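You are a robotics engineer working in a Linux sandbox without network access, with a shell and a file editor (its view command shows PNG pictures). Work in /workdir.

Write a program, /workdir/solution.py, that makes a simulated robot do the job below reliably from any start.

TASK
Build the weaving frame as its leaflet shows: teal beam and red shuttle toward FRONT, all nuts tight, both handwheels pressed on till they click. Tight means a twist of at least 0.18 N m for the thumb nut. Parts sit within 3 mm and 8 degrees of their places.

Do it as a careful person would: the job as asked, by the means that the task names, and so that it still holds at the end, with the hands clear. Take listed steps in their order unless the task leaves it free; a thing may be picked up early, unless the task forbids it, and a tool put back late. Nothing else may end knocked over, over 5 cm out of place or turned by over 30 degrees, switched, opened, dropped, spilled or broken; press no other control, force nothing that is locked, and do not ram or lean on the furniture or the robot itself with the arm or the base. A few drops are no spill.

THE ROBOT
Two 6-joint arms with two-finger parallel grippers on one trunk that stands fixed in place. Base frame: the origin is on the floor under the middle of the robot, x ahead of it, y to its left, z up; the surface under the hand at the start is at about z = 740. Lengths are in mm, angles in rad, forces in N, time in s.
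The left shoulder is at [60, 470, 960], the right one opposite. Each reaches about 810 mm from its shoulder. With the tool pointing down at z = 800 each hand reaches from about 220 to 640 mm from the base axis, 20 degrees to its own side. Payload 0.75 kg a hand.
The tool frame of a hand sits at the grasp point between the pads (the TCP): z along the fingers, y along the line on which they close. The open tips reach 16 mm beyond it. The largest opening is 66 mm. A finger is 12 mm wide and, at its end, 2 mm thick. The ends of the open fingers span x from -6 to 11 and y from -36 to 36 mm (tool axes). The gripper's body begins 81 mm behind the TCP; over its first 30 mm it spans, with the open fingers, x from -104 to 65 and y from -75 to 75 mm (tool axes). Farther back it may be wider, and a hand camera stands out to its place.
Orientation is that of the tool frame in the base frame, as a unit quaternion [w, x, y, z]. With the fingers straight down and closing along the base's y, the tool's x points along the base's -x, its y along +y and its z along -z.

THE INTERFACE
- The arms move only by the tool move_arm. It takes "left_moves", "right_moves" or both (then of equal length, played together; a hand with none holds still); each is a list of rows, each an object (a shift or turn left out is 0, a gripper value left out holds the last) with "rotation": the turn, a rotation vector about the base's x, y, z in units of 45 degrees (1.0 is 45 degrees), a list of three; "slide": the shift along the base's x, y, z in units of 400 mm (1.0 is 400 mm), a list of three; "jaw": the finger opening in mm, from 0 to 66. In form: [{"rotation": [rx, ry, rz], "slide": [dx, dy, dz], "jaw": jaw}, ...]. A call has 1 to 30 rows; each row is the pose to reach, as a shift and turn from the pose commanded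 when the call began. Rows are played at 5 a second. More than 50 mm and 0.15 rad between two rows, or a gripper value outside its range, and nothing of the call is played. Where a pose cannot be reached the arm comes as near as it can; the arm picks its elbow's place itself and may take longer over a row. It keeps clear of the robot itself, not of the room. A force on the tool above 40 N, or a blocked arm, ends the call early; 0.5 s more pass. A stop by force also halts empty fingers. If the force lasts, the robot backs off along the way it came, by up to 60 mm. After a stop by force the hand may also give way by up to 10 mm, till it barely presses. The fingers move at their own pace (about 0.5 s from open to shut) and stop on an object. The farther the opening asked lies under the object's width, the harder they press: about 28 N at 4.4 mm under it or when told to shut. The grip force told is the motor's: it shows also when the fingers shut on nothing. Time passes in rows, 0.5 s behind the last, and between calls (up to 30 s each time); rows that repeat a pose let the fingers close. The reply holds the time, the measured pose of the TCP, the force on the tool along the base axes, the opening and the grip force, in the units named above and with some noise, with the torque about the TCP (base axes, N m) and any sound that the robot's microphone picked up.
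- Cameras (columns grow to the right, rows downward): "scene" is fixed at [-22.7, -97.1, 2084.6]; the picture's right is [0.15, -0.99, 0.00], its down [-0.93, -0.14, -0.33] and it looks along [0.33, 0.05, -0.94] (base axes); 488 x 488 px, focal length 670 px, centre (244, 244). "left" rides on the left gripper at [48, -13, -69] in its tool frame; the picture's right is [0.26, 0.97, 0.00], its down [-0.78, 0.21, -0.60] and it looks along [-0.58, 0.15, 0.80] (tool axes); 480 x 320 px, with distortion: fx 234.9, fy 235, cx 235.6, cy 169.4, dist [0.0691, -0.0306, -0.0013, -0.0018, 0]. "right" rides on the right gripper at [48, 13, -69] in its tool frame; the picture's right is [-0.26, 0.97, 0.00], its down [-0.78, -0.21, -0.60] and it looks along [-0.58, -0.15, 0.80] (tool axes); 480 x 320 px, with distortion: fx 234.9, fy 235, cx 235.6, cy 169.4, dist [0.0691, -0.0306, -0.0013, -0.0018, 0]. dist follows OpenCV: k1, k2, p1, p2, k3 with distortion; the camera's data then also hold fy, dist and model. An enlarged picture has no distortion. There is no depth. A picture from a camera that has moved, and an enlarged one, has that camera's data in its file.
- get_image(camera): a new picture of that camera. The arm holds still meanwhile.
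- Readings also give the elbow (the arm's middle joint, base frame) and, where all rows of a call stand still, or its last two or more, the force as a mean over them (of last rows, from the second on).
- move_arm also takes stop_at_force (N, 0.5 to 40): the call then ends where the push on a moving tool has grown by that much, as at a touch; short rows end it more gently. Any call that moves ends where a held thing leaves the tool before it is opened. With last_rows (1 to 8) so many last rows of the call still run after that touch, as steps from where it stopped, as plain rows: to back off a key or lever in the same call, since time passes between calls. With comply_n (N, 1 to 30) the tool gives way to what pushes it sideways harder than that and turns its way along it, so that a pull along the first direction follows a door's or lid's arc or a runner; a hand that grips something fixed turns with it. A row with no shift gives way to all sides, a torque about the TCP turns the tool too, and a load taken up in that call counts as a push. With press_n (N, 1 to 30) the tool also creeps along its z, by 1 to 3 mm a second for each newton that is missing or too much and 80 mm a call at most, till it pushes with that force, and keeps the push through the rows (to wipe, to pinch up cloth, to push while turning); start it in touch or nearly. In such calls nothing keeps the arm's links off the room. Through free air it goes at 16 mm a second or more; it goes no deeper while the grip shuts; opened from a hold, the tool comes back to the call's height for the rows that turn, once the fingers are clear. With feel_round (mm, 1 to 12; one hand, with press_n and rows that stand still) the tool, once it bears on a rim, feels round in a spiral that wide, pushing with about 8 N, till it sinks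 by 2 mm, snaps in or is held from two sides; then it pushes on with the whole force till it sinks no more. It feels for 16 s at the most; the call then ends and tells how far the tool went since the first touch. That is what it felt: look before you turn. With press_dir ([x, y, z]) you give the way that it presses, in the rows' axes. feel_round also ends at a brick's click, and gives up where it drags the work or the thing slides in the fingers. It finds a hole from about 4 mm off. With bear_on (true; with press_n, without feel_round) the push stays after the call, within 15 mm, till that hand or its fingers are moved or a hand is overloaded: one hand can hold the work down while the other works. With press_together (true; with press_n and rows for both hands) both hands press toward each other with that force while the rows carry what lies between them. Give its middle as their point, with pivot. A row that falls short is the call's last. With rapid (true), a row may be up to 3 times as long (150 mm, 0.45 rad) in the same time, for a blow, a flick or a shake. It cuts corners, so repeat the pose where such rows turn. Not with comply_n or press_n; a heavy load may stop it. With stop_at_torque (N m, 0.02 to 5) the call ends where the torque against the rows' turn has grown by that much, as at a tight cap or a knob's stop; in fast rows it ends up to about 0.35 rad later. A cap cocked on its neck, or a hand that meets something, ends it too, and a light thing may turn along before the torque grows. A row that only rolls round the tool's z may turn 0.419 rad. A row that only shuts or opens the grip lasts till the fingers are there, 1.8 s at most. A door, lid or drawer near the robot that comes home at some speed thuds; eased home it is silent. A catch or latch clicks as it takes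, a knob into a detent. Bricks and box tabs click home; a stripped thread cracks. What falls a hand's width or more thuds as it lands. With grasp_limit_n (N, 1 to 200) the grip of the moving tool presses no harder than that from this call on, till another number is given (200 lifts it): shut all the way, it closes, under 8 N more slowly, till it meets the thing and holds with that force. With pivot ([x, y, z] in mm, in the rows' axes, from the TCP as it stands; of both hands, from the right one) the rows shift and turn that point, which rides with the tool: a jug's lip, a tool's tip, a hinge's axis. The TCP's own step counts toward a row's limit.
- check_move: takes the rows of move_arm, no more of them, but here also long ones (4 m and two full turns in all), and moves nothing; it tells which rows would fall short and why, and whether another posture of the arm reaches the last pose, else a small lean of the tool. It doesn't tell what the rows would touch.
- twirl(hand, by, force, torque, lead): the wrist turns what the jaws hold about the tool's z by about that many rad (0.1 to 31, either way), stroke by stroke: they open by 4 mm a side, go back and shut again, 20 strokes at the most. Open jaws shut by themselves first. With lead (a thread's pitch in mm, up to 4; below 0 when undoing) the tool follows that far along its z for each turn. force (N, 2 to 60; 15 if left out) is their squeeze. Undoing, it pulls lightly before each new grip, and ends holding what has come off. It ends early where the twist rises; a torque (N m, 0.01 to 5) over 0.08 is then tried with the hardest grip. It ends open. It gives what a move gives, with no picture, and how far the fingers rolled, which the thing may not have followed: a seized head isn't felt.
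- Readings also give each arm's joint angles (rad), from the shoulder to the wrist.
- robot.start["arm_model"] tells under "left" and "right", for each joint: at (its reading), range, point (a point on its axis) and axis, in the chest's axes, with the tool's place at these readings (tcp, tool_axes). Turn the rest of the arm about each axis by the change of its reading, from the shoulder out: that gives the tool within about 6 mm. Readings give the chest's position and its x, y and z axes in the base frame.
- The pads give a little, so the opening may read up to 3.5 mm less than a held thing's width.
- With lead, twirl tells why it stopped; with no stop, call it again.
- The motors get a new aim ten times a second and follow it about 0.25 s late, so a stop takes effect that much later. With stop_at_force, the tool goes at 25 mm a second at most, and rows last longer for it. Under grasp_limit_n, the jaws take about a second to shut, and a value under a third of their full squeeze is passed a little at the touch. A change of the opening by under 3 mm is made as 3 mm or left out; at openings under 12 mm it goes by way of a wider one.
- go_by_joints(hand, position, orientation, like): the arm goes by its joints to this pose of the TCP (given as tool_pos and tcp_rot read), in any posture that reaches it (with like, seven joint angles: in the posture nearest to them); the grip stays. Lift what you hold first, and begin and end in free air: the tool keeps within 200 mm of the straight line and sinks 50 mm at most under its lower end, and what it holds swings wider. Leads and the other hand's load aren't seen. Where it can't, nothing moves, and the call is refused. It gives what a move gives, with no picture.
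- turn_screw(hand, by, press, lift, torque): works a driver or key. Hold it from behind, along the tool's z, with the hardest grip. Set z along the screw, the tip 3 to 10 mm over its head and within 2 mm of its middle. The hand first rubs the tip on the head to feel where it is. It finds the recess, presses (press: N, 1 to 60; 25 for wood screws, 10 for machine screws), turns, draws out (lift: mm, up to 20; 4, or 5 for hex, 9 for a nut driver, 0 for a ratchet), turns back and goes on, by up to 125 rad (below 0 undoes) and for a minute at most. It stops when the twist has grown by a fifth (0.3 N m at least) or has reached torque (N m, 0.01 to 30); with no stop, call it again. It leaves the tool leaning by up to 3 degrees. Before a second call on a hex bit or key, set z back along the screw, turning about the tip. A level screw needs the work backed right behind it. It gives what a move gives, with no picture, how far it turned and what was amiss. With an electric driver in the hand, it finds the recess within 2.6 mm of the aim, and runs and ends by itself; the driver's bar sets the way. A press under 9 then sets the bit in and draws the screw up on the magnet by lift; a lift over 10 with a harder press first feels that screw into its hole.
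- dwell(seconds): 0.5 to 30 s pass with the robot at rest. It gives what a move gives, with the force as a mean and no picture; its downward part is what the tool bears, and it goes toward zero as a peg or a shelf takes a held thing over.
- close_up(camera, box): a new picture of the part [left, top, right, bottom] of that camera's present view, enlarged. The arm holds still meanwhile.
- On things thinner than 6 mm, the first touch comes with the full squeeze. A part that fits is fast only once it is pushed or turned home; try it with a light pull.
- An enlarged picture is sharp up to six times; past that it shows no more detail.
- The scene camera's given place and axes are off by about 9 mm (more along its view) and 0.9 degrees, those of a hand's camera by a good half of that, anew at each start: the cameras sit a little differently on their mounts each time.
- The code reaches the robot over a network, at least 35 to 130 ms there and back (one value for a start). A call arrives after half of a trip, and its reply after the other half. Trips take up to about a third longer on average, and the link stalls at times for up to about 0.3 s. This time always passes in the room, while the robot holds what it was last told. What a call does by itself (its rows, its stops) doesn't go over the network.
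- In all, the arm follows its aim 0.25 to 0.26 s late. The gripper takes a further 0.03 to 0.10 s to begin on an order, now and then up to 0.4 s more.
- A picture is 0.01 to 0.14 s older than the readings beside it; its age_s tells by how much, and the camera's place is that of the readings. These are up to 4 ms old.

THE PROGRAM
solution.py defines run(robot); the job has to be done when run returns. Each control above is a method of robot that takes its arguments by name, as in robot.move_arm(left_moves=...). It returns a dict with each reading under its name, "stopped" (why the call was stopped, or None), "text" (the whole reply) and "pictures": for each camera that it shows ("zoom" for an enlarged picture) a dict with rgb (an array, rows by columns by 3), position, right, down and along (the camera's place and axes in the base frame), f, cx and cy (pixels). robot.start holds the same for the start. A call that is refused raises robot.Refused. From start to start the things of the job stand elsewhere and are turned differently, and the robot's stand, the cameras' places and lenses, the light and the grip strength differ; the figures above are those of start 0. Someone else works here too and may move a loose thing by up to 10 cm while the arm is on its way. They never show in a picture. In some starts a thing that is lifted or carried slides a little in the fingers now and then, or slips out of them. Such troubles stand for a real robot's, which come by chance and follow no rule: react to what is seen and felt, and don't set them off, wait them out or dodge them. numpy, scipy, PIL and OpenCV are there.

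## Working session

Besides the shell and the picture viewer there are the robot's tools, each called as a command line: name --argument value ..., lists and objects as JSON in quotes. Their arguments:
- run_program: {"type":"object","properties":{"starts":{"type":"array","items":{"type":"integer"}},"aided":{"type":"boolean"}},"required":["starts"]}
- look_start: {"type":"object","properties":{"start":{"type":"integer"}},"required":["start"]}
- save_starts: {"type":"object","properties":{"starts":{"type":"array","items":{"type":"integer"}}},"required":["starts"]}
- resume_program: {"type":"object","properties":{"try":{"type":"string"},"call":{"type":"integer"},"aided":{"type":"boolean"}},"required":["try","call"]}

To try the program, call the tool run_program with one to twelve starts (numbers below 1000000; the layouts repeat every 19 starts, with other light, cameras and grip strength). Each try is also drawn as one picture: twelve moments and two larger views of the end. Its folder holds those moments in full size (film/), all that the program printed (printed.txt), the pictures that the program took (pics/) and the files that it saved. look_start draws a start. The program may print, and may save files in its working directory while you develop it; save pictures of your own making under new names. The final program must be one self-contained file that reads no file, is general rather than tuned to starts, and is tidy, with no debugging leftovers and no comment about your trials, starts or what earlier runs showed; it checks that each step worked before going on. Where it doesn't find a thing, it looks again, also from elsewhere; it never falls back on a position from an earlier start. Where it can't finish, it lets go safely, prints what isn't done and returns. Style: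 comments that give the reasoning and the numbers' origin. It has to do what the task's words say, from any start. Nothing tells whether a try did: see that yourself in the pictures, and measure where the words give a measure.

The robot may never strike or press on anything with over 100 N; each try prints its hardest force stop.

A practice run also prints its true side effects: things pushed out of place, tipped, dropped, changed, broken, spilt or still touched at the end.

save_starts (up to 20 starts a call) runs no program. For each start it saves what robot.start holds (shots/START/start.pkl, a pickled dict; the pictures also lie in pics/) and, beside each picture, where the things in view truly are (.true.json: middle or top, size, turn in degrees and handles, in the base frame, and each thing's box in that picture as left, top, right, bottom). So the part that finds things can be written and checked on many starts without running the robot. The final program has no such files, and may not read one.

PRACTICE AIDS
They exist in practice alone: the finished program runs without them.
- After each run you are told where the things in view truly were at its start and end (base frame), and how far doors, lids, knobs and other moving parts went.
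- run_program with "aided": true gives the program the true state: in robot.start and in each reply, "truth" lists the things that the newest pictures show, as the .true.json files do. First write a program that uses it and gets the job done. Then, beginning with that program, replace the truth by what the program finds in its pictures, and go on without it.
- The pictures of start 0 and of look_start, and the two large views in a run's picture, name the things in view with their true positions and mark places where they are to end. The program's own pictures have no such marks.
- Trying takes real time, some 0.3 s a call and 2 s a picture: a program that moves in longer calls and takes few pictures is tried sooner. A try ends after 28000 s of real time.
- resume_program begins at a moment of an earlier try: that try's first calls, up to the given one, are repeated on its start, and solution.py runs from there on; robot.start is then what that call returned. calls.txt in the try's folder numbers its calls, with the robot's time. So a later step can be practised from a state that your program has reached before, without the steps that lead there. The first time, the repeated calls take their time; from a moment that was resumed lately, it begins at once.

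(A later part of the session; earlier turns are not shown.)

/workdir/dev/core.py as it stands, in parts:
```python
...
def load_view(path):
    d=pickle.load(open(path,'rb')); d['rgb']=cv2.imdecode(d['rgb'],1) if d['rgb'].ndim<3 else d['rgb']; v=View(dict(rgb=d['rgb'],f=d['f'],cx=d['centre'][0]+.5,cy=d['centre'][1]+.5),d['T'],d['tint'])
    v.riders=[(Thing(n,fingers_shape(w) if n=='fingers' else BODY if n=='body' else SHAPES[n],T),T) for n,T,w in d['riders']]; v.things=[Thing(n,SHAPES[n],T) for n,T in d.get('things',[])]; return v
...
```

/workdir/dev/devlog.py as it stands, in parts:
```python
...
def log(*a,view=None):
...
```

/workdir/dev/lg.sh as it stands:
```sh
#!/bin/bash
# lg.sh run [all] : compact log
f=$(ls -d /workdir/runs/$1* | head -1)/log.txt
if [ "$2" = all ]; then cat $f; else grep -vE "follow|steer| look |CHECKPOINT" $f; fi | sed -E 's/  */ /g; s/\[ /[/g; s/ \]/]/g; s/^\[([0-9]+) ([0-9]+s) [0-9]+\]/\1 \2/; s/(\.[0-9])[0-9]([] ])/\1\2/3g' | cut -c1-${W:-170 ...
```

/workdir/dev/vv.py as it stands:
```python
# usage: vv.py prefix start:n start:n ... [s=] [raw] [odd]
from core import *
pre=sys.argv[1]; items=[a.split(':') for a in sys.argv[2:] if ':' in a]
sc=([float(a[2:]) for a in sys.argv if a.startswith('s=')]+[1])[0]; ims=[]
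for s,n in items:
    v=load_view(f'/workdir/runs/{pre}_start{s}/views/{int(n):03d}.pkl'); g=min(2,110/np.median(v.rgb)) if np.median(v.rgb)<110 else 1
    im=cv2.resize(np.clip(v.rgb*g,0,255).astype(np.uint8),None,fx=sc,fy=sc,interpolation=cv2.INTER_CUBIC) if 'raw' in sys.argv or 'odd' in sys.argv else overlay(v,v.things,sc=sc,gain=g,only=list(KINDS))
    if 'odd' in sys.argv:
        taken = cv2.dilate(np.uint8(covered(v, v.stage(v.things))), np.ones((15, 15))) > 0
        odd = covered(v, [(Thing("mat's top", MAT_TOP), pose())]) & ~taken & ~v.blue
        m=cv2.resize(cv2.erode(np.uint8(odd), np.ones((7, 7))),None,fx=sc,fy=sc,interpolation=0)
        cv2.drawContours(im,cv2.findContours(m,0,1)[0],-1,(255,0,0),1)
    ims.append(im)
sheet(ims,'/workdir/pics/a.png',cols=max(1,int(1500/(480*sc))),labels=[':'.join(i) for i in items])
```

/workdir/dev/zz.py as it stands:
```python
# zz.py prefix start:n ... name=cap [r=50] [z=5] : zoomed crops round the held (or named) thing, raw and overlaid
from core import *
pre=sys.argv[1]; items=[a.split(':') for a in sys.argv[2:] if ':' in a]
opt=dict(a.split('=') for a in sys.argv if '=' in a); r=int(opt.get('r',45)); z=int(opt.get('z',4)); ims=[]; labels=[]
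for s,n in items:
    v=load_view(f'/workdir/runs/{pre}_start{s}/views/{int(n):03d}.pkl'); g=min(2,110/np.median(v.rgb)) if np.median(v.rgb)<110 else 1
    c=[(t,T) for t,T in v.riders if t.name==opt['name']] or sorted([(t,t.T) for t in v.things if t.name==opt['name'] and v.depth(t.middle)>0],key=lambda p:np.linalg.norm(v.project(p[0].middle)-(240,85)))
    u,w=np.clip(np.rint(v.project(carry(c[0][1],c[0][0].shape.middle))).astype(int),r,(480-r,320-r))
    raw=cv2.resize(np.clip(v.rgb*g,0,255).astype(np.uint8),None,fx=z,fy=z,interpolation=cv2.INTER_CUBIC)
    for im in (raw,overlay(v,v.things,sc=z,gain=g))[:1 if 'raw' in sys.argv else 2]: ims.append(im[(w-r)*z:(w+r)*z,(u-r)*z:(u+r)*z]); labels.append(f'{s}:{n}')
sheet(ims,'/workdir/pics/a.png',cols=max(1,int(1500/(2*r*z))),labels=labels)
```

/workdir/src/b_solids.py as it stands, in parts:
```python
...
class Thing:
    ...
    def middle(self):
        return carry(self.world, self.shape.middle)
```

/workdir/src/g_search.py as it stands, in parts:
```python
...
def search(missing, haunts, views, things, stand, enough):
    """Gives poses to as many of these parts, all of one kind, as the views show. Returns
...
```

View /workdir/pics/a.png

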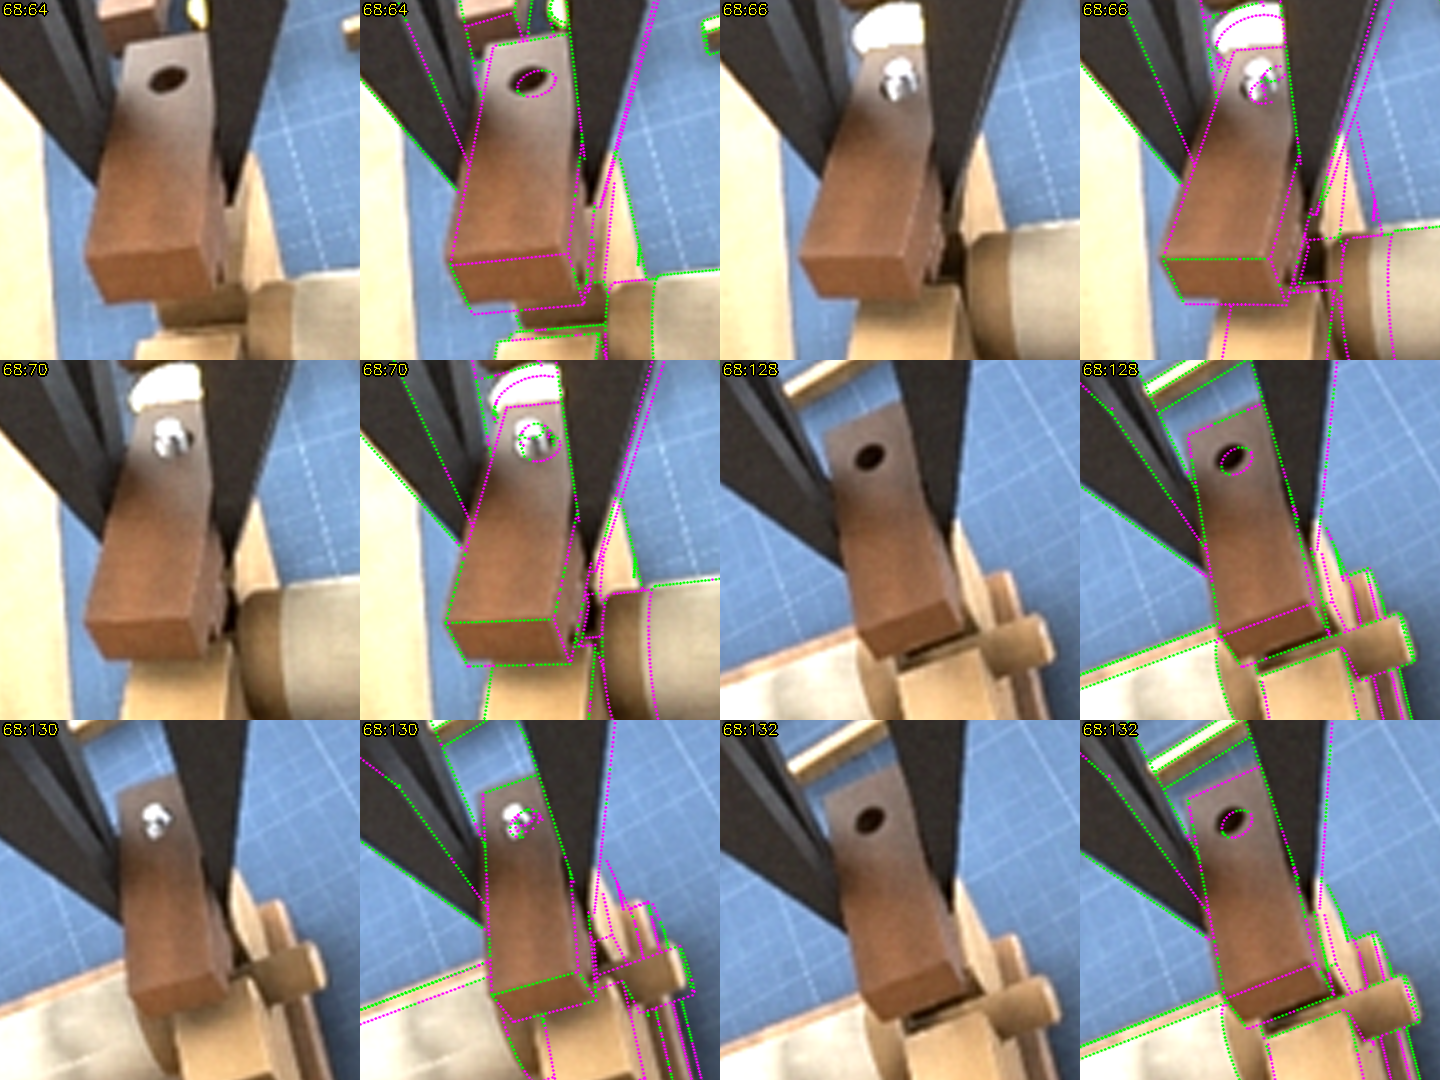

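```bash
cd /workdir/dev; python zz.py 057 68:55 68:56 name=cap r=60 z=3; cp ../pics/a.png ../pics/b.png; python - <<'E'
from core import *
for n in (3,4,5,55,56):
    v=load_view(f'/workdir/runs/057_start68/views/{n:03d}.pkl')
    print(n,v.T[:3,3],[(t.middle.round(1),t.T[:3,0].round(2),t.T[:3,2].round(2)) for t in v.things if t.name=='cap' and abs(t.middle[0]+41)<15])
E
cat ../src/j_grasps.py
```

```text
3 [-89.20488147 251.32994398 238.29139083] []
4 [ 27.91722929 342.42506313 245.89381042] []
5 [ 15.87777223 220.52786754 236.45340877] []
55 [-73.73041044 314.54849832 147.32861678] [(array([-41.3, 300.2,   6.5]), array([-0.05,  1.  ,  0.06]), array([-0.13, -0.07,  0.99]))]
56 [-67.93223056 312.94578712 136.03865548] []

# ======================================================================================
# The ways to hold each part, and which of them an arm can use at a given place.
# ======================================================================================

PINCH = np.array([3.4, 0.0, 13.0])  # between the fingertips, 3 mm short of their ends
HOVER = 45.0  # so far off a grasp, the fingers are clear of the part
ALL_ROUND = range(-165, 181, 15)
ASLANT = (-55, -45, -30, -15, 0, 15, 30, 45, 55)
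# How far each finger opens beyond the part, the margin that it then keeps from other things,
# and the cost of that. Costs count in about a half of what it takes to move a part once.
PLAYS = [(9.0, 3.5, 0.0), (6.0, 2.0, 0.3), (4.0, 2.0, 0.6), (3.0, 0.8, 1.2)]


def grasps_at(point, closing, width, leans, deeper=0.0, cost=0.0):
    """Tool poses that pinch a part at a point, leaning about the closing line by so many
    degrees, with the camera on either side. Round parts are taken deeper in the fingers."""
    for lean, flip in itertools.product(leans, (1, -1)):
        pointing = turn(closing * lean * DEG) @ (EY if closing[2] else -EZ)
        axes = np.c_[np.cross(flip * closing, pointing), flip * closing, pointing]
        yield pose(point - axes @ (PINCH - EZ * deeper), axes), width, cost


class Grasps:
    def __init__(self, name, axis, folds, *families):
        """The part looks the same after each of so many turns about the axis: its twins."""
        self.twins = np.array([spin(axis, 2 * np.pi * k / folds) for k in range(folds)])
        # The gripper's body must keep off the part itself, too.
        kept = [grasp for grasp in itertools.chain(*families) if all(
            (carry(grasp[0], BODY_SKIN) @ s.normals.T - s.offsets).max(1).min() > 6
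            for s in SHAPES[name].solids)]
        self.poses, self.widths, self.costs = (np.array(column) for column in zip(*kept))

    def nearest(self, tool, number):
        """The number and twin of the grasp that comes nearest to a tool pose in the part's
        frame. The present number stands unless another is clearly nearer."""
        pinches = (self.twins @ self.poses[:, None] @ pose(PINCH)).reshape(-1, 4, 4)
        off = np.linalg.norm(gap(pinches, tool @ pose(PINCH)) * (1, 1, 1, 60, 60, 60), axis=1)
        off = off.reshape(len(self.poses), -1)
        off[number] -= 4
        number, twin = np.unravel_index(off.argmin(), off.shape)
        return number, self.twins[twin]


def beam_grasps(name):
    return Grasps(name, EY, 36, *[grasps_at((0, y, 0), EX, 29, ASLANT[1:-1], 5, abs(y) / 60)
                                  for y in (-25, 0, 25)])


def slat_grasps(name, z, width):
    return Grasps(name, EZ, 2, *[grasps_at((0, y, z), EX, width, ASLANT, 0, abs(y) / 80)
                                 for y in (-40, -20, 0, 20, 40)])


# For turning, a nut lies along the wrist's last joint, in the middle of the pads: near their
# edge it is squeezed out as the twist grows.
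NUT_TWIRL = shift(3, 0, 21.5) @ DOWN
# A side is held by one of the posts between its slots.
POSTS = [(-46.5, 0.5), (-15.5, 0.0), (15.5, 0.0), (46.5, 0.5)]
GRASPS = {
    "side": Grasps("side", EZ, 2, *[grasps_at((x, 0, 33), EY, 20, ASLANT, 0, cost)
                                    for x, cost in POSTS]),
    "teal beam": beam_grasps("teal beam"),
    "cream beam": beam_grasps("cream beam"),
    # Held by its ends, a cap can be rolled upright; from its back, only if it is taken high.
    "cap": Grasps("cap", EZ, 1, grasps_at((14, 0, 6.5), EY, 20, ALL_ROUND),
                  grasps_at((15, 0, 6.5), EX, 56, ALL_ROUND, 0, 0.4),
                  grasps_at((15, 0, 3.5), EX, 56, (-142, -135, -128, 128, 135, 142), 0, 0.4),
                  grasps_at((8, 0, 6), EZ, 12, ALL_ROUND, 0, 0.4),
                  # At the end of the reach, the leaning fingers get at its nearer upper edge.
                  *[grasps_at((x, 0, 9), closing, width, (-46, -38, 38, 46), 0, 1.5)
                    for x, closing, width in ((4, EY, 20), (26, EY, 20), (15, EX, 56))]),
    "nut": Grasps("nut", EZ, 12, grasps_at((0, 0, 9), EY, 25.5, ALL_ROUND, 2.5),
                  [(NUT_TWIRL, 25.5, 0.0)]),
    "wheel": Grasps("wheel", EY, 72, grasps_at((0, -1, -2), EX, 39.8, range(-90, 91, 15))),
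    "heddle": slat_grasps("heddle", 70, 8),
    "shed stick": slat_grasps("shed stick", 21, 6),
    "shuttle": slat_grasps("shuttle", 22, 6),
}


def backed_off(tools, distance):
    """Tool poses moved off their grasps, as steeply upward as the fingers' faces allow."""
    closing, moved = tools[..., :3, 1], tools.copy()
    moved[..., :3, 3] += distance * unit(EZ - closing * closing[..., 2:])
    return moved


def strain(arm, tools):
    """The cost of these tool poses for the arm, regardless of what stands about. It grows
    with the tool's lean, the camera's, and toward the limits of the joints."""
    q = arm.model.joints(np.array([tools, backed_off(tools, HOVER)]))
    # A nearly stretched arm steers poorly; keeping the elbow bent costs only 8 mm of reach.
    spare = np.minimum(np.minimum(arm.spare(q[0]), arm.spare(q[1])), q[..., 2].min(0) - 0.6)
    steep = -tools[:, 2, 2]
    sight = -tools[:, 2, :3] @ unit(PINCH - arm.model.mount()[:3, 3])
    cost = 1.5 * (1 - steep) + 1.2 * (1 - sight) + 1.2 * np.clip(1 - spare / 0.25, 0, 1) ** 2
    return np.where(spare > 0.01, cost, np.inf)


def squeeze(tools, width, heights):
    """The cost of fitting the hand in at these poses, and the opening to come in with."""
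    cost, opening = np.full(len(tools), np.inf), np.zeros(len(tools))
    left = np.flatnonzero(heights.clear(tools, BODY_SKIN, 6.0))
    for play, margin, price in PLAYS:
        wide = min(width + 2 * play, WIDEST)
        fits = heights.clear(tools[left], finger_points(wide), margin)
        cost[left[fits]], opening[left[fits]] = price, wide
        left = left[~fits]
    return cost, opening


def bearable(arm, tools, heights):
    """The plan's margins are there to take up what a load lies off its intended grasp.
    Whether these true tool poses stay within them."""
    return (arm.reaches(tools) > -0.03) & heights.clear(tools, BODY_SKIN, 0.8)


def holds(arm, name, stances, heights, wanted=True):
    """The cost of holding a part at each stance, by each grasp, as each of its twins.
    Without an arm, only the hand is considered."""
    grasps = GRASPS[name]
    tools = np.array(stances)[:, None, None] @ (grasps.twins @ grasps.poses[:, None])
    # The tool leans by 57 degrees at the most, and its closing line by 33.
    able = (tools[..., 2, 2] < -0.55) & (np.abs(tools[..., 2, 1]) < 0.55)
    able &= np.asarray(wanted)[..., None]
    cost = np.where(able, grasps.costs[:, None], np.inf)
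    if arm is not None and able.any():
        cost[able] += strain(arm, tools[able])
    for width in set(grasps.widths):
        some = np.isfinite(cost) & (grasps.widths == width)[:, None]
        cost[some] += squeeze(tools[some], width, heights)[0]
    return cost


# ======================================================================================
# The leaflet's steps, and planning how a part gets to its seat.
# ======================================================================================

AXLE_Z = BOARD + SLOTS[2][2] + 6  # a beam's stubs, 12 mm thick, lie on the floors of their slots
SIDE_TOP = BOARD + SIDE_HEIGHT
WHEEL_Y = -89.0
APPROACH = 24.0  # a wheel starts so far short of its seat; its bore meets the stub at 12.5
CORNERS = list(itertools.product(both(STUD_X), both(STUD_Y)))
STEPS = [
    [("side", shift(0, y, BOARD)) for y in both(STUD_Y)],
    [("teal beam", shift(-BEAM_X, 0, AXLE_Z)), ("cream beam", shift(BEAM_X, 0, AXLE_Z))],
    [("cap", flat(x, y, SIDE_TOP, np.pi * (x > 0))) for x, y in CORNERS],
    [("nut", shift(x, y, SIDE_TOP + CAP_HEIGHT)) for x, y in CORNERS],
    [("wheel", shift(x, WHEEL_Y, AXLE_Z)) for x in both(BEAM_X)],
    [("heddle", shift(z=BOARD + SLOTS[0][2]))],
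    [("shuttle", shift(-STICK_X, 0, BOARD + SLOTS[1][2])),
     ("shed stick", shift(STICK_X, 0, BOARD + SLOTS[1][2]))],
]
# How far above their seats parts are planned to be let go. A nut slips on its stud's tip by
# some 2.5 mm before the thread takes. The sticks are put right down, but there a finger that
# opens leans on the heddle, which the plan would not allow.
LET_GO = {"shuttle": 7.0, "shed stick": 7.0, "nut": 6.5}
# How a part can be set down on the mat for a while, and at what cost.
PARKING = {
    "side": [(UPRIGHT, 0)],
    "cap": [(UPRIGHT, 0), (ON_SIDE, 0.3), (ON_OTHER_SIDE, 0.3), (UPSIDE_DOWN, 0.3)],
    "nut": [(UPRIGHT, 0), (ON_SIDE, 2)],
    "wheel": [(ON_SIDE, 0.5), (ON_OTHER_SIDE, 0.5)],
}
MOVE_COST = 2.0


class Seat:
    def __init__(self, step, name, T):
        self.step, self.name, self.T = step, name, T
        self.part, self.tried = None, False
        self.done = False  # a nut has to be tight as well

    @property
    def last_held(self):
        """The part's pose when the hand lets go, in the base's frame."""
        return shift(z=LET_GO.get(self.name, 0)) @ self.T

    @property
    def grasps(self):
        """Which grasps will do: a nut is turned about the tool's own axis, and a wheel is
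        pushed from behind."""
        poses = GRASPS[self.name].poses
        if self.name == "nut":
            return np.arange(len(poses)) == len(poses) - 1
        return (poses[:, 1, 2] > 0.2) | (self.name != "wheel")


class Move:
    """One arm takes a part by a grasp and sets it down at a goal: a seat or a parking place."""

    def __init__(self, cost, arm, part, number, twin, goal, seat):
        self.cost, self.arm, self.part, self.goal, self.seat = cost, arm, part, goal, seat
        grasps, self.number = GRASPS[part.name], number
        self.grasp, self.width = grasps.poses[number], grasps.widths[number]
        self.twin = grasps.twins[twin]


def parking_places(name, heights, base, rng, count):
    """Random free places on the mat and on the base's board, and what it costs to use each."""
    # Beams and slats can only go back to their holders; a wheel may, if a cradle is empty.
    places = [pose(place) for place in HOLDERS.get(name, ())
              if name != "wheel" or heights.under(np.array([place]), 1.0)[0] < 20]
    costs = [1.0 if name == "wheel" else 4.0] * len(places)
    for (rest, cost), (ground, half, share) in itertools.product(PARKING.get(name, ()), (
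            (pose(), MAT_HALF, 1.0), (base @ shift(z=BOARD), np.array([45, 45]), 0.3))):
        rest = rest @ pose(-SHAPES[name].middle)
        rest[2, 3] -= carry(rest, SHAPES[name].corners)[:, 2].min()
        poses = hinge(2, rng.uniform(-np.pi, np.pi, 12 * count))
        poses[:, :2, 3] = rng.uniform(-1, 1, (len(poses), 2)) * half
        poses = ground @ poses @ rest
        spots = SKINS[name] @ poses[:, :3, :3].swapaxes(1, 2) + poses[:, None, :3, 3]
        free = heights.under(spots, 12.0) < ground[2, 3] + 7.5
        free &= (np.abs(spots[..., :2]) < MAT_HALF - 8).all(2)
        chosen = poses[free.all(1)][:int(share * count / (1 + 2 * cost))]
        places += list(chosen)
        costs += [cost] * len(chosen)
    return places, np.array(costs, float)


def holds_as_it_lies(arm, part, stances, heights, wanted):
    """As holds, but a part that is in that hand counts as it truly lies there."""
    cost = holds(arm, part.name, stances, heights, wanted)
    if part.holder is arm:
        tools = (np.array(stances)[:, None] @ GRASPS[part.name].twins @ inverse(part.T)).reshape(-1, 4, 4)
        cost[:, part.grasp][~bearable(arm, tools, heights).reshape(len(stances), -1)] = np.inf
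    return cost


def plan_move(bench, part, seats, places=(), prices=()):
    """The first move on the cheapest way of a part to one of the seats, by way of these
    parking places if that helps. With no seats, the way ends at a parking place."""
    heights, name = bench.heights([part]), part.name
    stances = [bench.base.T @ seat.last_held for seat in seats] + list(places)
    numbers = np.arange(len(GRASPS[name].poses))
    taking, setting = [], []  # by arm, grasp and twin; by arm, stance and grasp
    for arm in bench.arms:
        cost = holds(arm, name, [part.world], heights, arm.load is None and part.holder is None)[0]
        if part.holder is arm:
            cost[part.grasp] = 0
        taking.append(cost + [[bench.grudges[part, arm, number]] for number in numbers])
        # A relay may go on by any grasp; otherwise only those count that can be had now.
        wanted = np.array([seat.grasps for seat in seats] + [numbers >= 0] * len(places))
        if not (len(seats) and len(places)):
            wanted &= np.isfinite(cost).any(1)
        cost = holds_as_it_lies(arm, part, stances, heights, wanted)
        if name == "wheel" and seats:
            before = [bench.base.T @ shift(y=-APPROACH) @ seat.T for seat in seats]
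            cost[:len(seats)] = np.maximum(
                cost[:len(seats)], holds_as_it_lies(arm, part, before, heights, wanted[:len(seats)]))
        setting.append(cost.min(2))
    taking, setting = np.array(taking), np.array(setting)
    for k, seat in enumerate(seats):
        setting[:, k] += [[bench.hindrance(arm, seat)] for arm in bench.arms]
    prices = np.r_[np.zeros(len(seats)), prices]
    to_go = np.where(np.arange(len(stances)) < (len(seats) or len(stances)), 0, np.inf)
    for _ in range(4):
        onward = (setting + (to_go + prices)[:, None]).min(1) + MOVE_COST
        to_go = np.minimum(to_go, (setting + onward[:, None]).min((0, 2)))
    arriving = setting + (to_go + prices)[:, None] + MOVE_COST
    total = taking + arriving.min(1)[..., None]
    a, number, twin = np.unravel_index(total.argmin(), total.shape)
    k = arriving[a, :, number].argmin()
    return Move(total.min(), bench.arms[a], part, number, twin, stances[k],
                seats[k] if k < len(seats) else None)
```

View /workdir/pics/b.png

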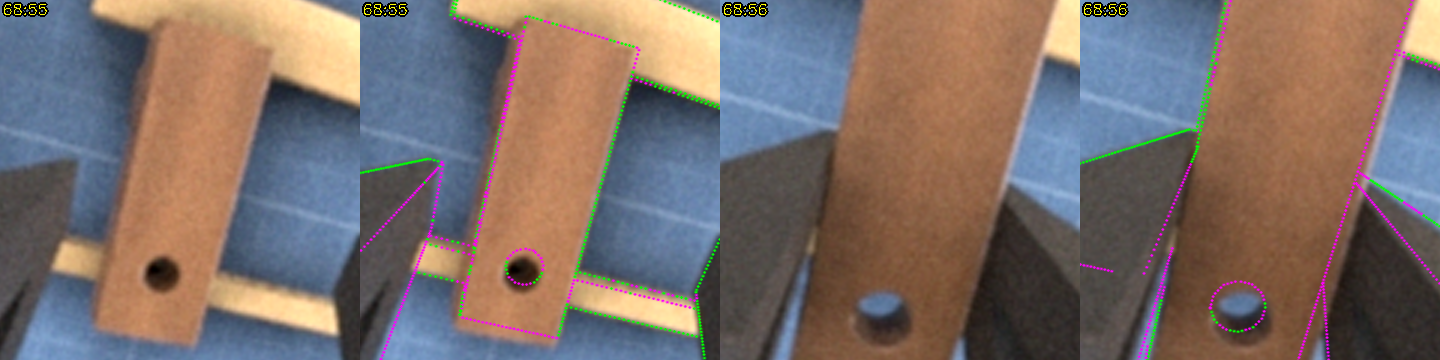

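```bash
cd /workdir/dev; W=130 ./lg.sh 057_start74 | sed -n '/MOVE shed/,$p' | head -62; grep -E "^\[1[23][0-9][0-9] " ../runs/057_start74/log.txt | grep look | awk '{print $1,$4,$6}' | tr '\n' ';' | cut -c1-900
```

```text
1190 1899s MOVE shed stick right 2.88 to [30. 0.] lean [0. 0. -1.]
1194 1911s measure shed stick 1 tries 0 0.84 [-0.23 -0.2 -0.0 0.4 33.4 7.6]
1194 1911s odd 0.0
1198 1915s reached [-0.15 -0.21 -0.0]
1199 1916s gripped 4.9 6
1201 1918s measure shed stick 1 tries 0 0.78 [-0.36 0.4 -0.9 18.7 -8.0 -1.9]
1202 1922s watch 17 [7.67]
1206 1934s measure base 17 tries 0 0.83 [0.41 -0.3 -0.2 -0.2 -0.4 -2.3]
1206 1934s measure base 17 tries 0 0.71 [-0.25 -0.3 0.3 0.1 -0.7 -2.8]
1206 1934s measure shed stick 1 tries 3 0.77 [1.63 1.3 0.4 11.5 -92.8 0.1]
1206 1934s peck 0 height 36.39 True [1.49 -1.9 -36.3 -5.4 82.5 -6.0]
1214 1943s lowered 15.65 of 15.5 owed 1.94 [0.3 -0.5 -15.6 -2.1 -12.1 -3.4] [-2.7 -2.4 1.1]
1216 1943s measure base 17 tries 0 0.8 [0.35 0.38 -0.2 -0.1 -0.0 2.1]
1216 1943s measure base 17 tries 0 0.69 [-0.35 0.8 0.0 0.0 -0.2 0.3]
1216 1943s measure shed stick 1 tries 1 0.78 [1.77 0.6 1.2 62.6 -90.2 -3.2]
1216 1943s peck 1 height 16.88 True [0.54 0.2 -16.8 -55.2 -14.1 0.5]
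1218 1947s lagging [0.25 2.92 7.4 11.3 -2.9 6.7] [0.9 0.9 0.6 0.0 1.6 -0.7]
1226 1955s lowered 15.31 of 15.5 owed 3.28 [0.6 0.2 -15.3 7.5 -5.7 -4.0] [-4.5 -7.1 0.9]
1228 1955s measure base 17 tries 0 0.83 [0.43 -0.7 -0.1 -0.1 0.0 -0.0]
1228 1955s measure base 17 tries 0 0.68 [-0.43 0.8 0.0 0.0 -0.2 0.4]
1228 1955s measure shed stick 1 tries 1 0.79 [1.49 2.2 -2.1 125.1 -84.4 -9.1]
1228 1955s peck 2 height 13.26 True [1.29 -2.1 -13.2 -108.0 -15.2 8.1]
1228 1955s TROUBLE the shed stick has turned too far in the fingers 
1230 1959s lagging [-1.62 -3.16 -5.5 -11.3 3.9 2.7] [0.9 1.0 0.3 0.0 1.8 -0.7]
1236 1977s frame 0.88 [0.05 -0.8 0.4 4.0 -1.4 0.4]
1236 1977s measure base 17 tries 0 0.9 [-0.09 -0.06 0.1 0.3 -1.0 -1.3]
1236 1977s MOVE shed stick right 10.28 to [-28. -245. 16.6] lean [0. -0.26 -0.9]
1239 1988s measure shed stick 1 tries 0 0.83 [-0.54 -1.4 0.0 -59.5 5.2 19.1]
1239 1988s odd 0.0
1242 1992s lowered 0.07 of 0.5 owed 0 [0.08 0.6 -0.0 1.4 2.0 -3.0] [0.4 -0.7 2.4]
1245 1995s measure shed stick 1 tries 0 0.77 [-0.96 -0.2 -0.0 -1.6 7.0 -10.2]
1245 1995s MOVE shed stick right 4.19 to [30. 0.] lean [0. 0. -1.]
1247 1996s measure shed stick 1 tries 0 0.78 [0.16 -0.1 0.0 0.8 -1.4 1.5]
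1247 1996s odd 0.0
1252 2002s reached [-0.03 -0.27 0.4]
1253 2003s gripped 0.0 6
1253 2003s TROUBLE the fingers shut to 0.0 mm on the shed stick 
1259 2011s frame 0.86 [0.08 -0.0 0.2 -5.5 -8.1 -2.6]
1259 2011s measure base 17 tries 0 0.85 [-0.24 0.0 0.2 -0.0 -1.1 2.2]
1261 2014s measure shed stick 1 tries 0 0.81 [0.13 -0.2 0.0 -0.6 1.4 -1.6]
1261 2014s MOVE shed stick right 4.09 to [30. 0.] lean [0. 0. -1.]
1263 2016s measure shed stick 1 tries 0 0.8 [0.08 -0.14 0.1 -0.8 -7.2 0.6]
1263 2016s odd 0.0
1267 2021s reached [0.52 0.26 0.5]
1268 2022s gripped 0.0 6
1268 2022s TROUBLE the fingers shut to 0.0 mm on the shed stick 
1274 2030s frame 0.86 [0.25 -0.0 0.1 -5.7 -7.4 -2.0]
1274 2030s measure base 17 tries 0 0.85 [-0.26 0.1 0.1 -0.0 -1.2 2.0]
1276 2034s measure shed stick 1 tries 0 0.83 [0.14 -0.2 0.0 -0.8 2.8 -0.1]
1276 2034s MOVE shed stick right 4.09 to [30. 0.] lean [0. 0. -1.]
1278 2035s measure shed stick 1 tries 0 0.79 [-0.38 -0.0 0.0 0.6 2.1 1.0]
1278 2035s odd 0.0
1282 2040s reached [-0.33 0.24 -0.7]
1283 2041s gripped 0.0 6
1283 2041s TROUBLE the fingers shut to 0.0 mm on the shed stick 
1289 2049s frame 0.86 [0.25 -0.2 0.2 -6.4 -7.7 -2.5]
1289 2049s measure base 17 tries 0 0.85 [-0.26 0.1 0.1 0. -1.2 2.4]
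1291 2052s measure shed stick 1 tries 0 0.82 [0.31 -0.1 0.0 -1.0 -3.0 -2.1]
1291 2052s MOVE shed stick right 4.59 to [30. 0.] lean [0. 0. -1.]
1293 2054s measure shed stick 1 tries 0 0.79 [-0.38 -0.1 -0.0 0.2 5.2 1.7]
1293 2054s odd 0.0
1297 2059s reached [0.49 0.1 -0.35]
[1201 #190 right;[1205 #191 left;[1206 #192 right;[1215 #193 left;[1216 #194 right;[1227 #195 left;[1228 #196 right;[1236 #197 left;[1239 #198 right;[1245 #199 right;[1247 #200 right;[1259 #201 right;[1261 #202 right;[1263 #203 right;[1274 #204 right;[1276 #205 right;[1278 #206 right;[1289 #207 right;[1291 #208 right;[1293 #209 right;[1304 #210 right;[1306 #211 right;[1308 #212 right;[1320 #213 right;[1322 #214 right;[1324 #215 right;[1335 #216 right;[1337 #217 right;[1339 #218 right;[1351 #219 right;[1353 #220 right;[1355 #221 right;[1367 #222 right;[1369 #223 right;[1371 #224 right;[1382 #225 right;[1384 #226 right;[1386 #227 right;[1398 #228 right;
```

```bash
cd /workdir/dev; python vv.py 057 74:191 74:192 74:195 74:198 74:199 74:202 s=1.5
```

```text
(no output)
```

View /workdir/pics/a.png

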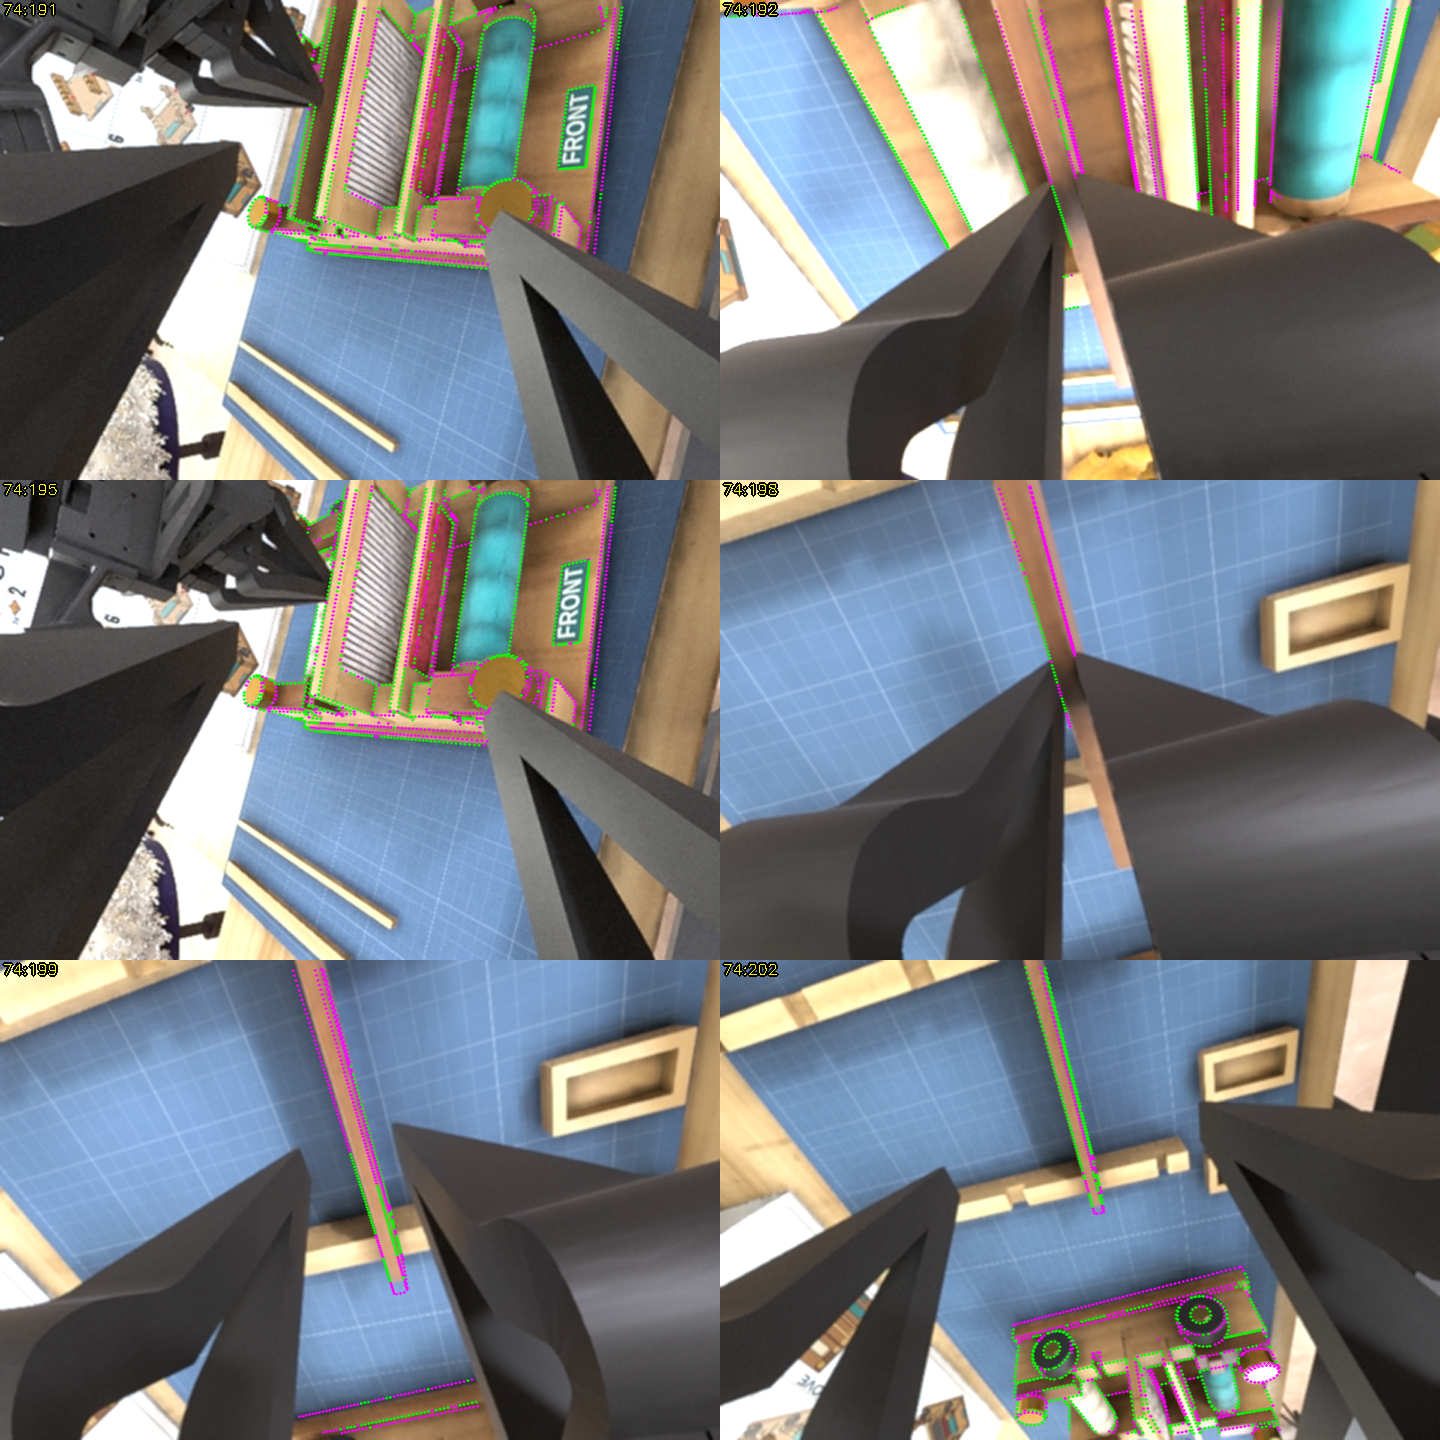

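```bash
cd /workdir/dev; cat > slat.py <<'E'
import sys,re,glob
names=sys.argv[2].split(',') if len(sys.argv)>2 else ['heddle','shuttle','shed stick']
for f in sorted(glob.glob(f'/workdir/runs/{sys.argv[1]}*/log.txt')):
    cur=None; out=[]
    for l in open(f):
        l=re.sub(r' +',' ',l)
        m=re.search(r'MOVE (.*?) (left|right) ',l)
        if m:
            cur=m.group(1) if m.group(1) in names else None
            if cur: out.append(f'\n   {cur[:4]} {m.group(2)[0]}:')
        if not cur: continue
        if ' watch ' in l: out.append('W'+re.search(r'\[ ?([\d.]*) ?\]$',l.strip()).group(1)[:3])
        m=re.search(r'peck \d+ height (\S+) (\w+)',l)
        if m: out.append(f'p{float(m.group(1)):.0f}'+'T'*(m.group(2)=='True'))
        m=re.search(r'lowered (\S+) of (\S+)',l)
        if m and float(m.group(1))>float(m.group(2))+1.5: out.append(f's{float(m.group(1)):.0f}')
        if 'rubbed' in l: out.append('r')
        if 'SEATED?' in l: out.append('?')
        if 'TROUBLE' in l: out.append('!'+l.split('TROUBLE')[1].strip()[-14:])
    print(f.split('/')[-2],''.join(o if o[0]=='\n' else ' '+o for o in out)[:900])
E
python slat.py 057
```

```text
057_start61 
   hedd r: W3.0 p51 p30 p21 s4 r p4 p29 p21 ?
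   shut r: W3.7 p38 p15T p15 p6 s5 r r r p5 s7 r r r ?
   shed r: W6.2 p39 p12 p7 s3 r ? ? ? ? ? ? ? ? ? ? ? ? ? ? ? ? ? ? ?
057_start62 
057_start63 
   hedd r: W2.7 p54T p28 p21 s6 r p4 p28 p20 s5 r p4 s26 r r r ?
   shut r: W3.2 p33T p12 p6 s7 r r r p6T p14 p5 s7 r r r p7T s14 r r s8 r r r p8T s6 r s2 ?
   shed r: W5.4 p35T p14T p13 s12 r p6 s4 r r ? ? ? ? ? ? ? ? ? ? ? ? ? ? ? ? ? ? ? ?
057_start65 
   hedd r: W3.0 p51 p28 p23 ?
   shut r: W3. p33 p16 p6 ?
   shed r: W5.4 p37 p15 p8 ? ? ? ? ? ? ? ? ? ? ? ? ? ? ? ? ? ? ? ? ?
057_start66 
   hedd r: W2.3 p57T p30 p23 s3 r p3 p30T ?
   shed r: W4.7 p33T p17T p14 s11 r r r p9T s7 r r r p5 s21 r r s13 r s7 r r r p5 s11 r r s8 r r r p9T s8 r r s4 r r r p6T s9 r s6 r r r p5 s12 r r r s7 r r r p4 s20 r r r s10 r r r s7 r r r p9 !does not go in
   shed r: W5.0 p39 p16 p10 s9 r r r p5 p16 p8 s7 r r r p5 s8 r r r p10T s5 r r r p6T s10 r r s7 r r r p5 s10 r s7 r r r s5 r r r p4 s20 r r r s12 r s8 r r r s5 r r r p8 s7 r r r p4 s10 r r r s7 r r r p8 !does not go in
   shed r: W4.3 p39T p14 p8 s6 r r r p4T s20 r p16T s8 r r r p4 s20 r r r
057_start67 
057_start68 
057_start69 
   hedd r: W2.8 p47T p28 p23 ?
   shut r: W3.3 p35 p15 p6 ?
   shed r: W5.2 p40T p12T p12T s8 r r r ? ? ? ? ? ? ? ? ? ? ? ? ? ? ? ? ? ? ? ?
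057_start71 
057_start73 
   hedd r: W3.3 p48T p29 p23 s4 r p4 p28 p22 s6 r ?
   shut r: W3.5 p37T p15 p7 s5 r r r p5 p15 p6 s6 r ? ?
   shed r: W5.3 p37T p15 p6 ? ? ? ? ? ? ? ? ? ? ? ? ? ? ? ? ? ? ? ?
057_start74 
   hedd r: W2.7 p50T p27 p23 ?
   shut r: W3.0 p35T p15 p7 ?
   shed r: W7.6 p36T p17T p13T !in the fingers
   shed r:
   shed r: !the shed stick
   shed r: !the shed stick
   shed r: !the shed stick
   shed r: !the shed stick
   shed r: !the shed stick
   shed r: !the shed stick
   shed r: !the shed stick
   shed r: !the shed stick
   shed r: !the shed stick
   shed r: !the shed stick
   shed r: !the shed stick
057_start75 
   hedd r: W3.6 p51T p27T p30 s26 r p20 ?
   shut r: W3.8 p36T p15 p7 s5 r ?
   shed r: W3.8 p37T p16 s10 r p7T p13T s7 r ? ? ? ? ? ? ? ? ? ? ? ? ? ? ? ? ? ? ? ?
```

```bash
cd /workdir/dev; W=130 ./lg.sh 057_start66 | sed -n '/MOVE shed/,$p' | grep -v "measure base" | head -48; sed -n '/MOVE shed/,$p' ../runs/057_start66/log.txt | grep look | awk '{print $1,$4,$6}' | head -24 | tr '\n' ';'
```

```text
1096 1685s MOVE shed stick right 3.89 to [30. 0.] lean [0. 0. -1.]
1100 1701s measure shed stick 1 tries 0 0.88 [0.19 0.3 -0.2 2.2 2.5 -3.3]
1100 1701s odd 0.0
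1105 1706s reached [-0.51 0.55 1.2]
1106 1707s gripped 4.9 6
1108 1709s measure shed stick 1 tries 0 0.91 [0.13 0.2 0.2 10.1 1.7 2.2]
1111 1727s watch 123 [4.7]
1114 1731s measure shed stick 1 tries 5 0.66 [-0.82 -0.9 -0.5 -6.1 10.1 1.5]
1114 1731s peck 0 height 32.63 True [3.67 2.3 -32.6 11.8 -17.3 -0.8]
1123 1740s lowered 15.45 of 15.5 owed 3.67 [-0.1 -0.0 -15.4 2.5 -3.1 -1.8] [-0.5 -3.0 0.3]
1125 1740s measure shed stick 1 tries 3 0.78 [-2.4 1.83 1.2 85.8 78.0 -4.4]
1125 1740s peck 1 height 17.12 True [3.65 -3. -17.1 -81.1 -81.3 1.9]
1127 1745s lagging [0.5 1.22 5.35 5.0 -2.3 1.1] [1.0 0.9 0.8 -0.1 1.4 -2.7]
1131 1749s lowered 15.51 of 15.5 owed 0 [0.42 0.2 -15.5 5.4 -2.7 -0.7] [-2.1 -1.6 0.7]
1133 1749s measure shed stick 1 tries 4 0.87 [2.73 6.3 -1.2 111.8 90.8 -0.6]
1133 1749s peck 2 height 14.45 False [-2.87 -4.7 -14.4 -17.7 -21.0 -2.2]
1146 1761s lowered 11.37 of 7.5 owed 11.17 [-0.6 -0.2 -11.3 -17.0 -44.6 -4.4] [4.4 1.8 6.4]
1147 1766s rubbed [1.4] [-0.04 0.57 -0.6] [0.9 -0.9 0. 0.0] [2.9 5.5 8.6]
1148 1772s rubbed [2.8] [0.38 1.03 -1.1] [1.9 -1.9 0. -0.] [2.6 4.2 3.1]
1149 1777s rubbed [4.2] [1.16 -0.69 -1.8] [2.9 -2.9 0. -0.0] [4.1 6.6 -2.2]
1152 1778s measure shed stick 1 tries 10 0.56 [-0.88 0.8 -0.7 -9.3 22.4 19.6]
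1152 1778s peck 3 height 9.01 True [-4.93 -1.9 -9.0 102.1 26.4 -1.4]
1173 1798s lowered 7.35 of 0.0 owed 11.98 [-0.6 -1.0 -7.3 -7.4 -18.1 -3.4] [0.3 -1.5 5.5]
1174 1804s rubbed [1.4] [0.3 0.19 -1.05] [0.9 -0.9 0. 0.0] [0.3 -0.1 4.5]
1175 1809s rubbed [2.8] [0.06 -0.13 -1.3] [1.9 -1.9 0. -0.] [1.3 3.8 1.5]
1176 1815s rubbed [4.2] [0.63 -1.73 -1.7] [2.9 -2.9 0. -0.0] [4.2 7.1 -0.5]
1179 1816s measure shed stick 1 tries 5 0.66 [-1.14 1.4 -1.3 -24.9 44.6 42.1]
1179 1816s peck 4 height 4.75 False [0.89 0.9 -4.7 38.5 -53.0 7.3]
1193 1830s lowered 20.62 of 0.0 owed 11.11 [0.3 0.1 -20.6 7.1 14.9 -2.8] [-3.0 -4.4 4.8]
1194 1836s rubbed [1.4] [1.1 1.33 -0.53] [0.9 -0.9 0. 0.0] [3.2 5.3 5.2]
1195 1841s rubbed [2.8] [-1.47 -3.65 -7.4] [1.9 -1.9 0. -0.] [0.9 1.9 -1.2]
1210 1854s lowered 12.64 of 0.0 owed 11.77 [-0.7 0.9 -12.6 6.5 -39.0 -0.5] [-0.4 -8.6 4.3]
1211 1859s rubbed [1.4] [-1.87 -1.68 -6.4] [0.9 -0.9 0. 0.0] [-0.4 0.1 3.]
1222 1868s lowered 7.05 of 0.0 owed 13.75 [-0.7 -0.3 -7.0 16.7 -36.2 1.5] [0.0 0.1 6.]
1223 1874s rubbed [1.4] [0.07 0.55 -0.3] [0.9 -0.9 0. 0.0] [0.2 -0.4 4.4]
1224 1879s rubbed [2.8] [-0.91 0.06 -1.5] [1.9 -1.9 0. -0.] [1.0 2.6 0.4]
1225 1885s rubbed [4.2] [1.15 -0.95 -2.0] [2.9 -2.9 0. -0.0] [3.2 6.9 -1.9]
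1228 1886s measure shed stick 1 tries 3 0.7 [-1.8 2.53 -0.21 25.5 49.4 45.6]
1228 1886s peck 5 height 5.02 False [3.52 1.7 -5.0 6.7 -85.7 9.9]
1253 1909s lowered 11.25 of 0.0 owed 8.48 [-1.3 0.4 -11.2 -4.7 -25.5 -0.1] [1.1 -3.4 8.4]
1254 1915s rubbed [1.4] [-0.22 -0.17 -0.9] [0.9 -0.9 0. 0.0] [0.3 0.4 3.8]
1255 1920s rubbed [2.8] [-0.67 -0.27 -3.5] [1.9 -1.9 0. -0.] [3.5 5.3 -1.8]
1263 1927s lowered 7.8 of 0.0 owed 11.32 [-0.3 -0.32 -7.8 0.3 -24.2 0.1] [-1.9 -4.0 7.5]
1264 1932s rubbed [1.4] [-0.3 0.39 -0.11] [0.9 -0.9 0. 0.0] [0.9 1.5 6.1]
1265 1938s rubbed [2.8] [-1. -0.2 -0.17] [1.98 -1.9 0. -0.] [2.6 1.6 -0.1]
1266 1943s rubbed [4.2] [-0.35 -1.64 -1.5] [2.9 -2.9 0. -0.0] [2.6 4.1 -0.4]
1269 1944s measure shed stick 1 tries 9 0.58 [-0.53 3.6 3.1 102.3 -47.5 40.3]
1269 1944s peck 6 height 9.23 True [1.08 0.6 -9.2 -65.4 45.3 29.1]
[1100 #156 right;[1108 #157 right;[1113 #158 left;[1114 #159 right;[1124 #160 left;[1125 #161 right;[1132 #162 left;[1133 #163 right;[1151 #164 left;[1152 #165 right;[1178 #166 left;[1179 #167 right;[1227 #168 left;[1228 #169 right;[1268 #170 left;[1269 #171 right;[1306 #172 left;[1307 #173 right;[1348 #174 left;[1349 #175 right;[1384 #176 left;[1385 #177 right;[1435 #178 left;[1436 #179 right;
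```

```bash
cd /workdir/dev; python vv.py 057 66:158 66:160 66:162 66:166 66:167 66:168 s=1.5 raw
```

```text
(no output)
```

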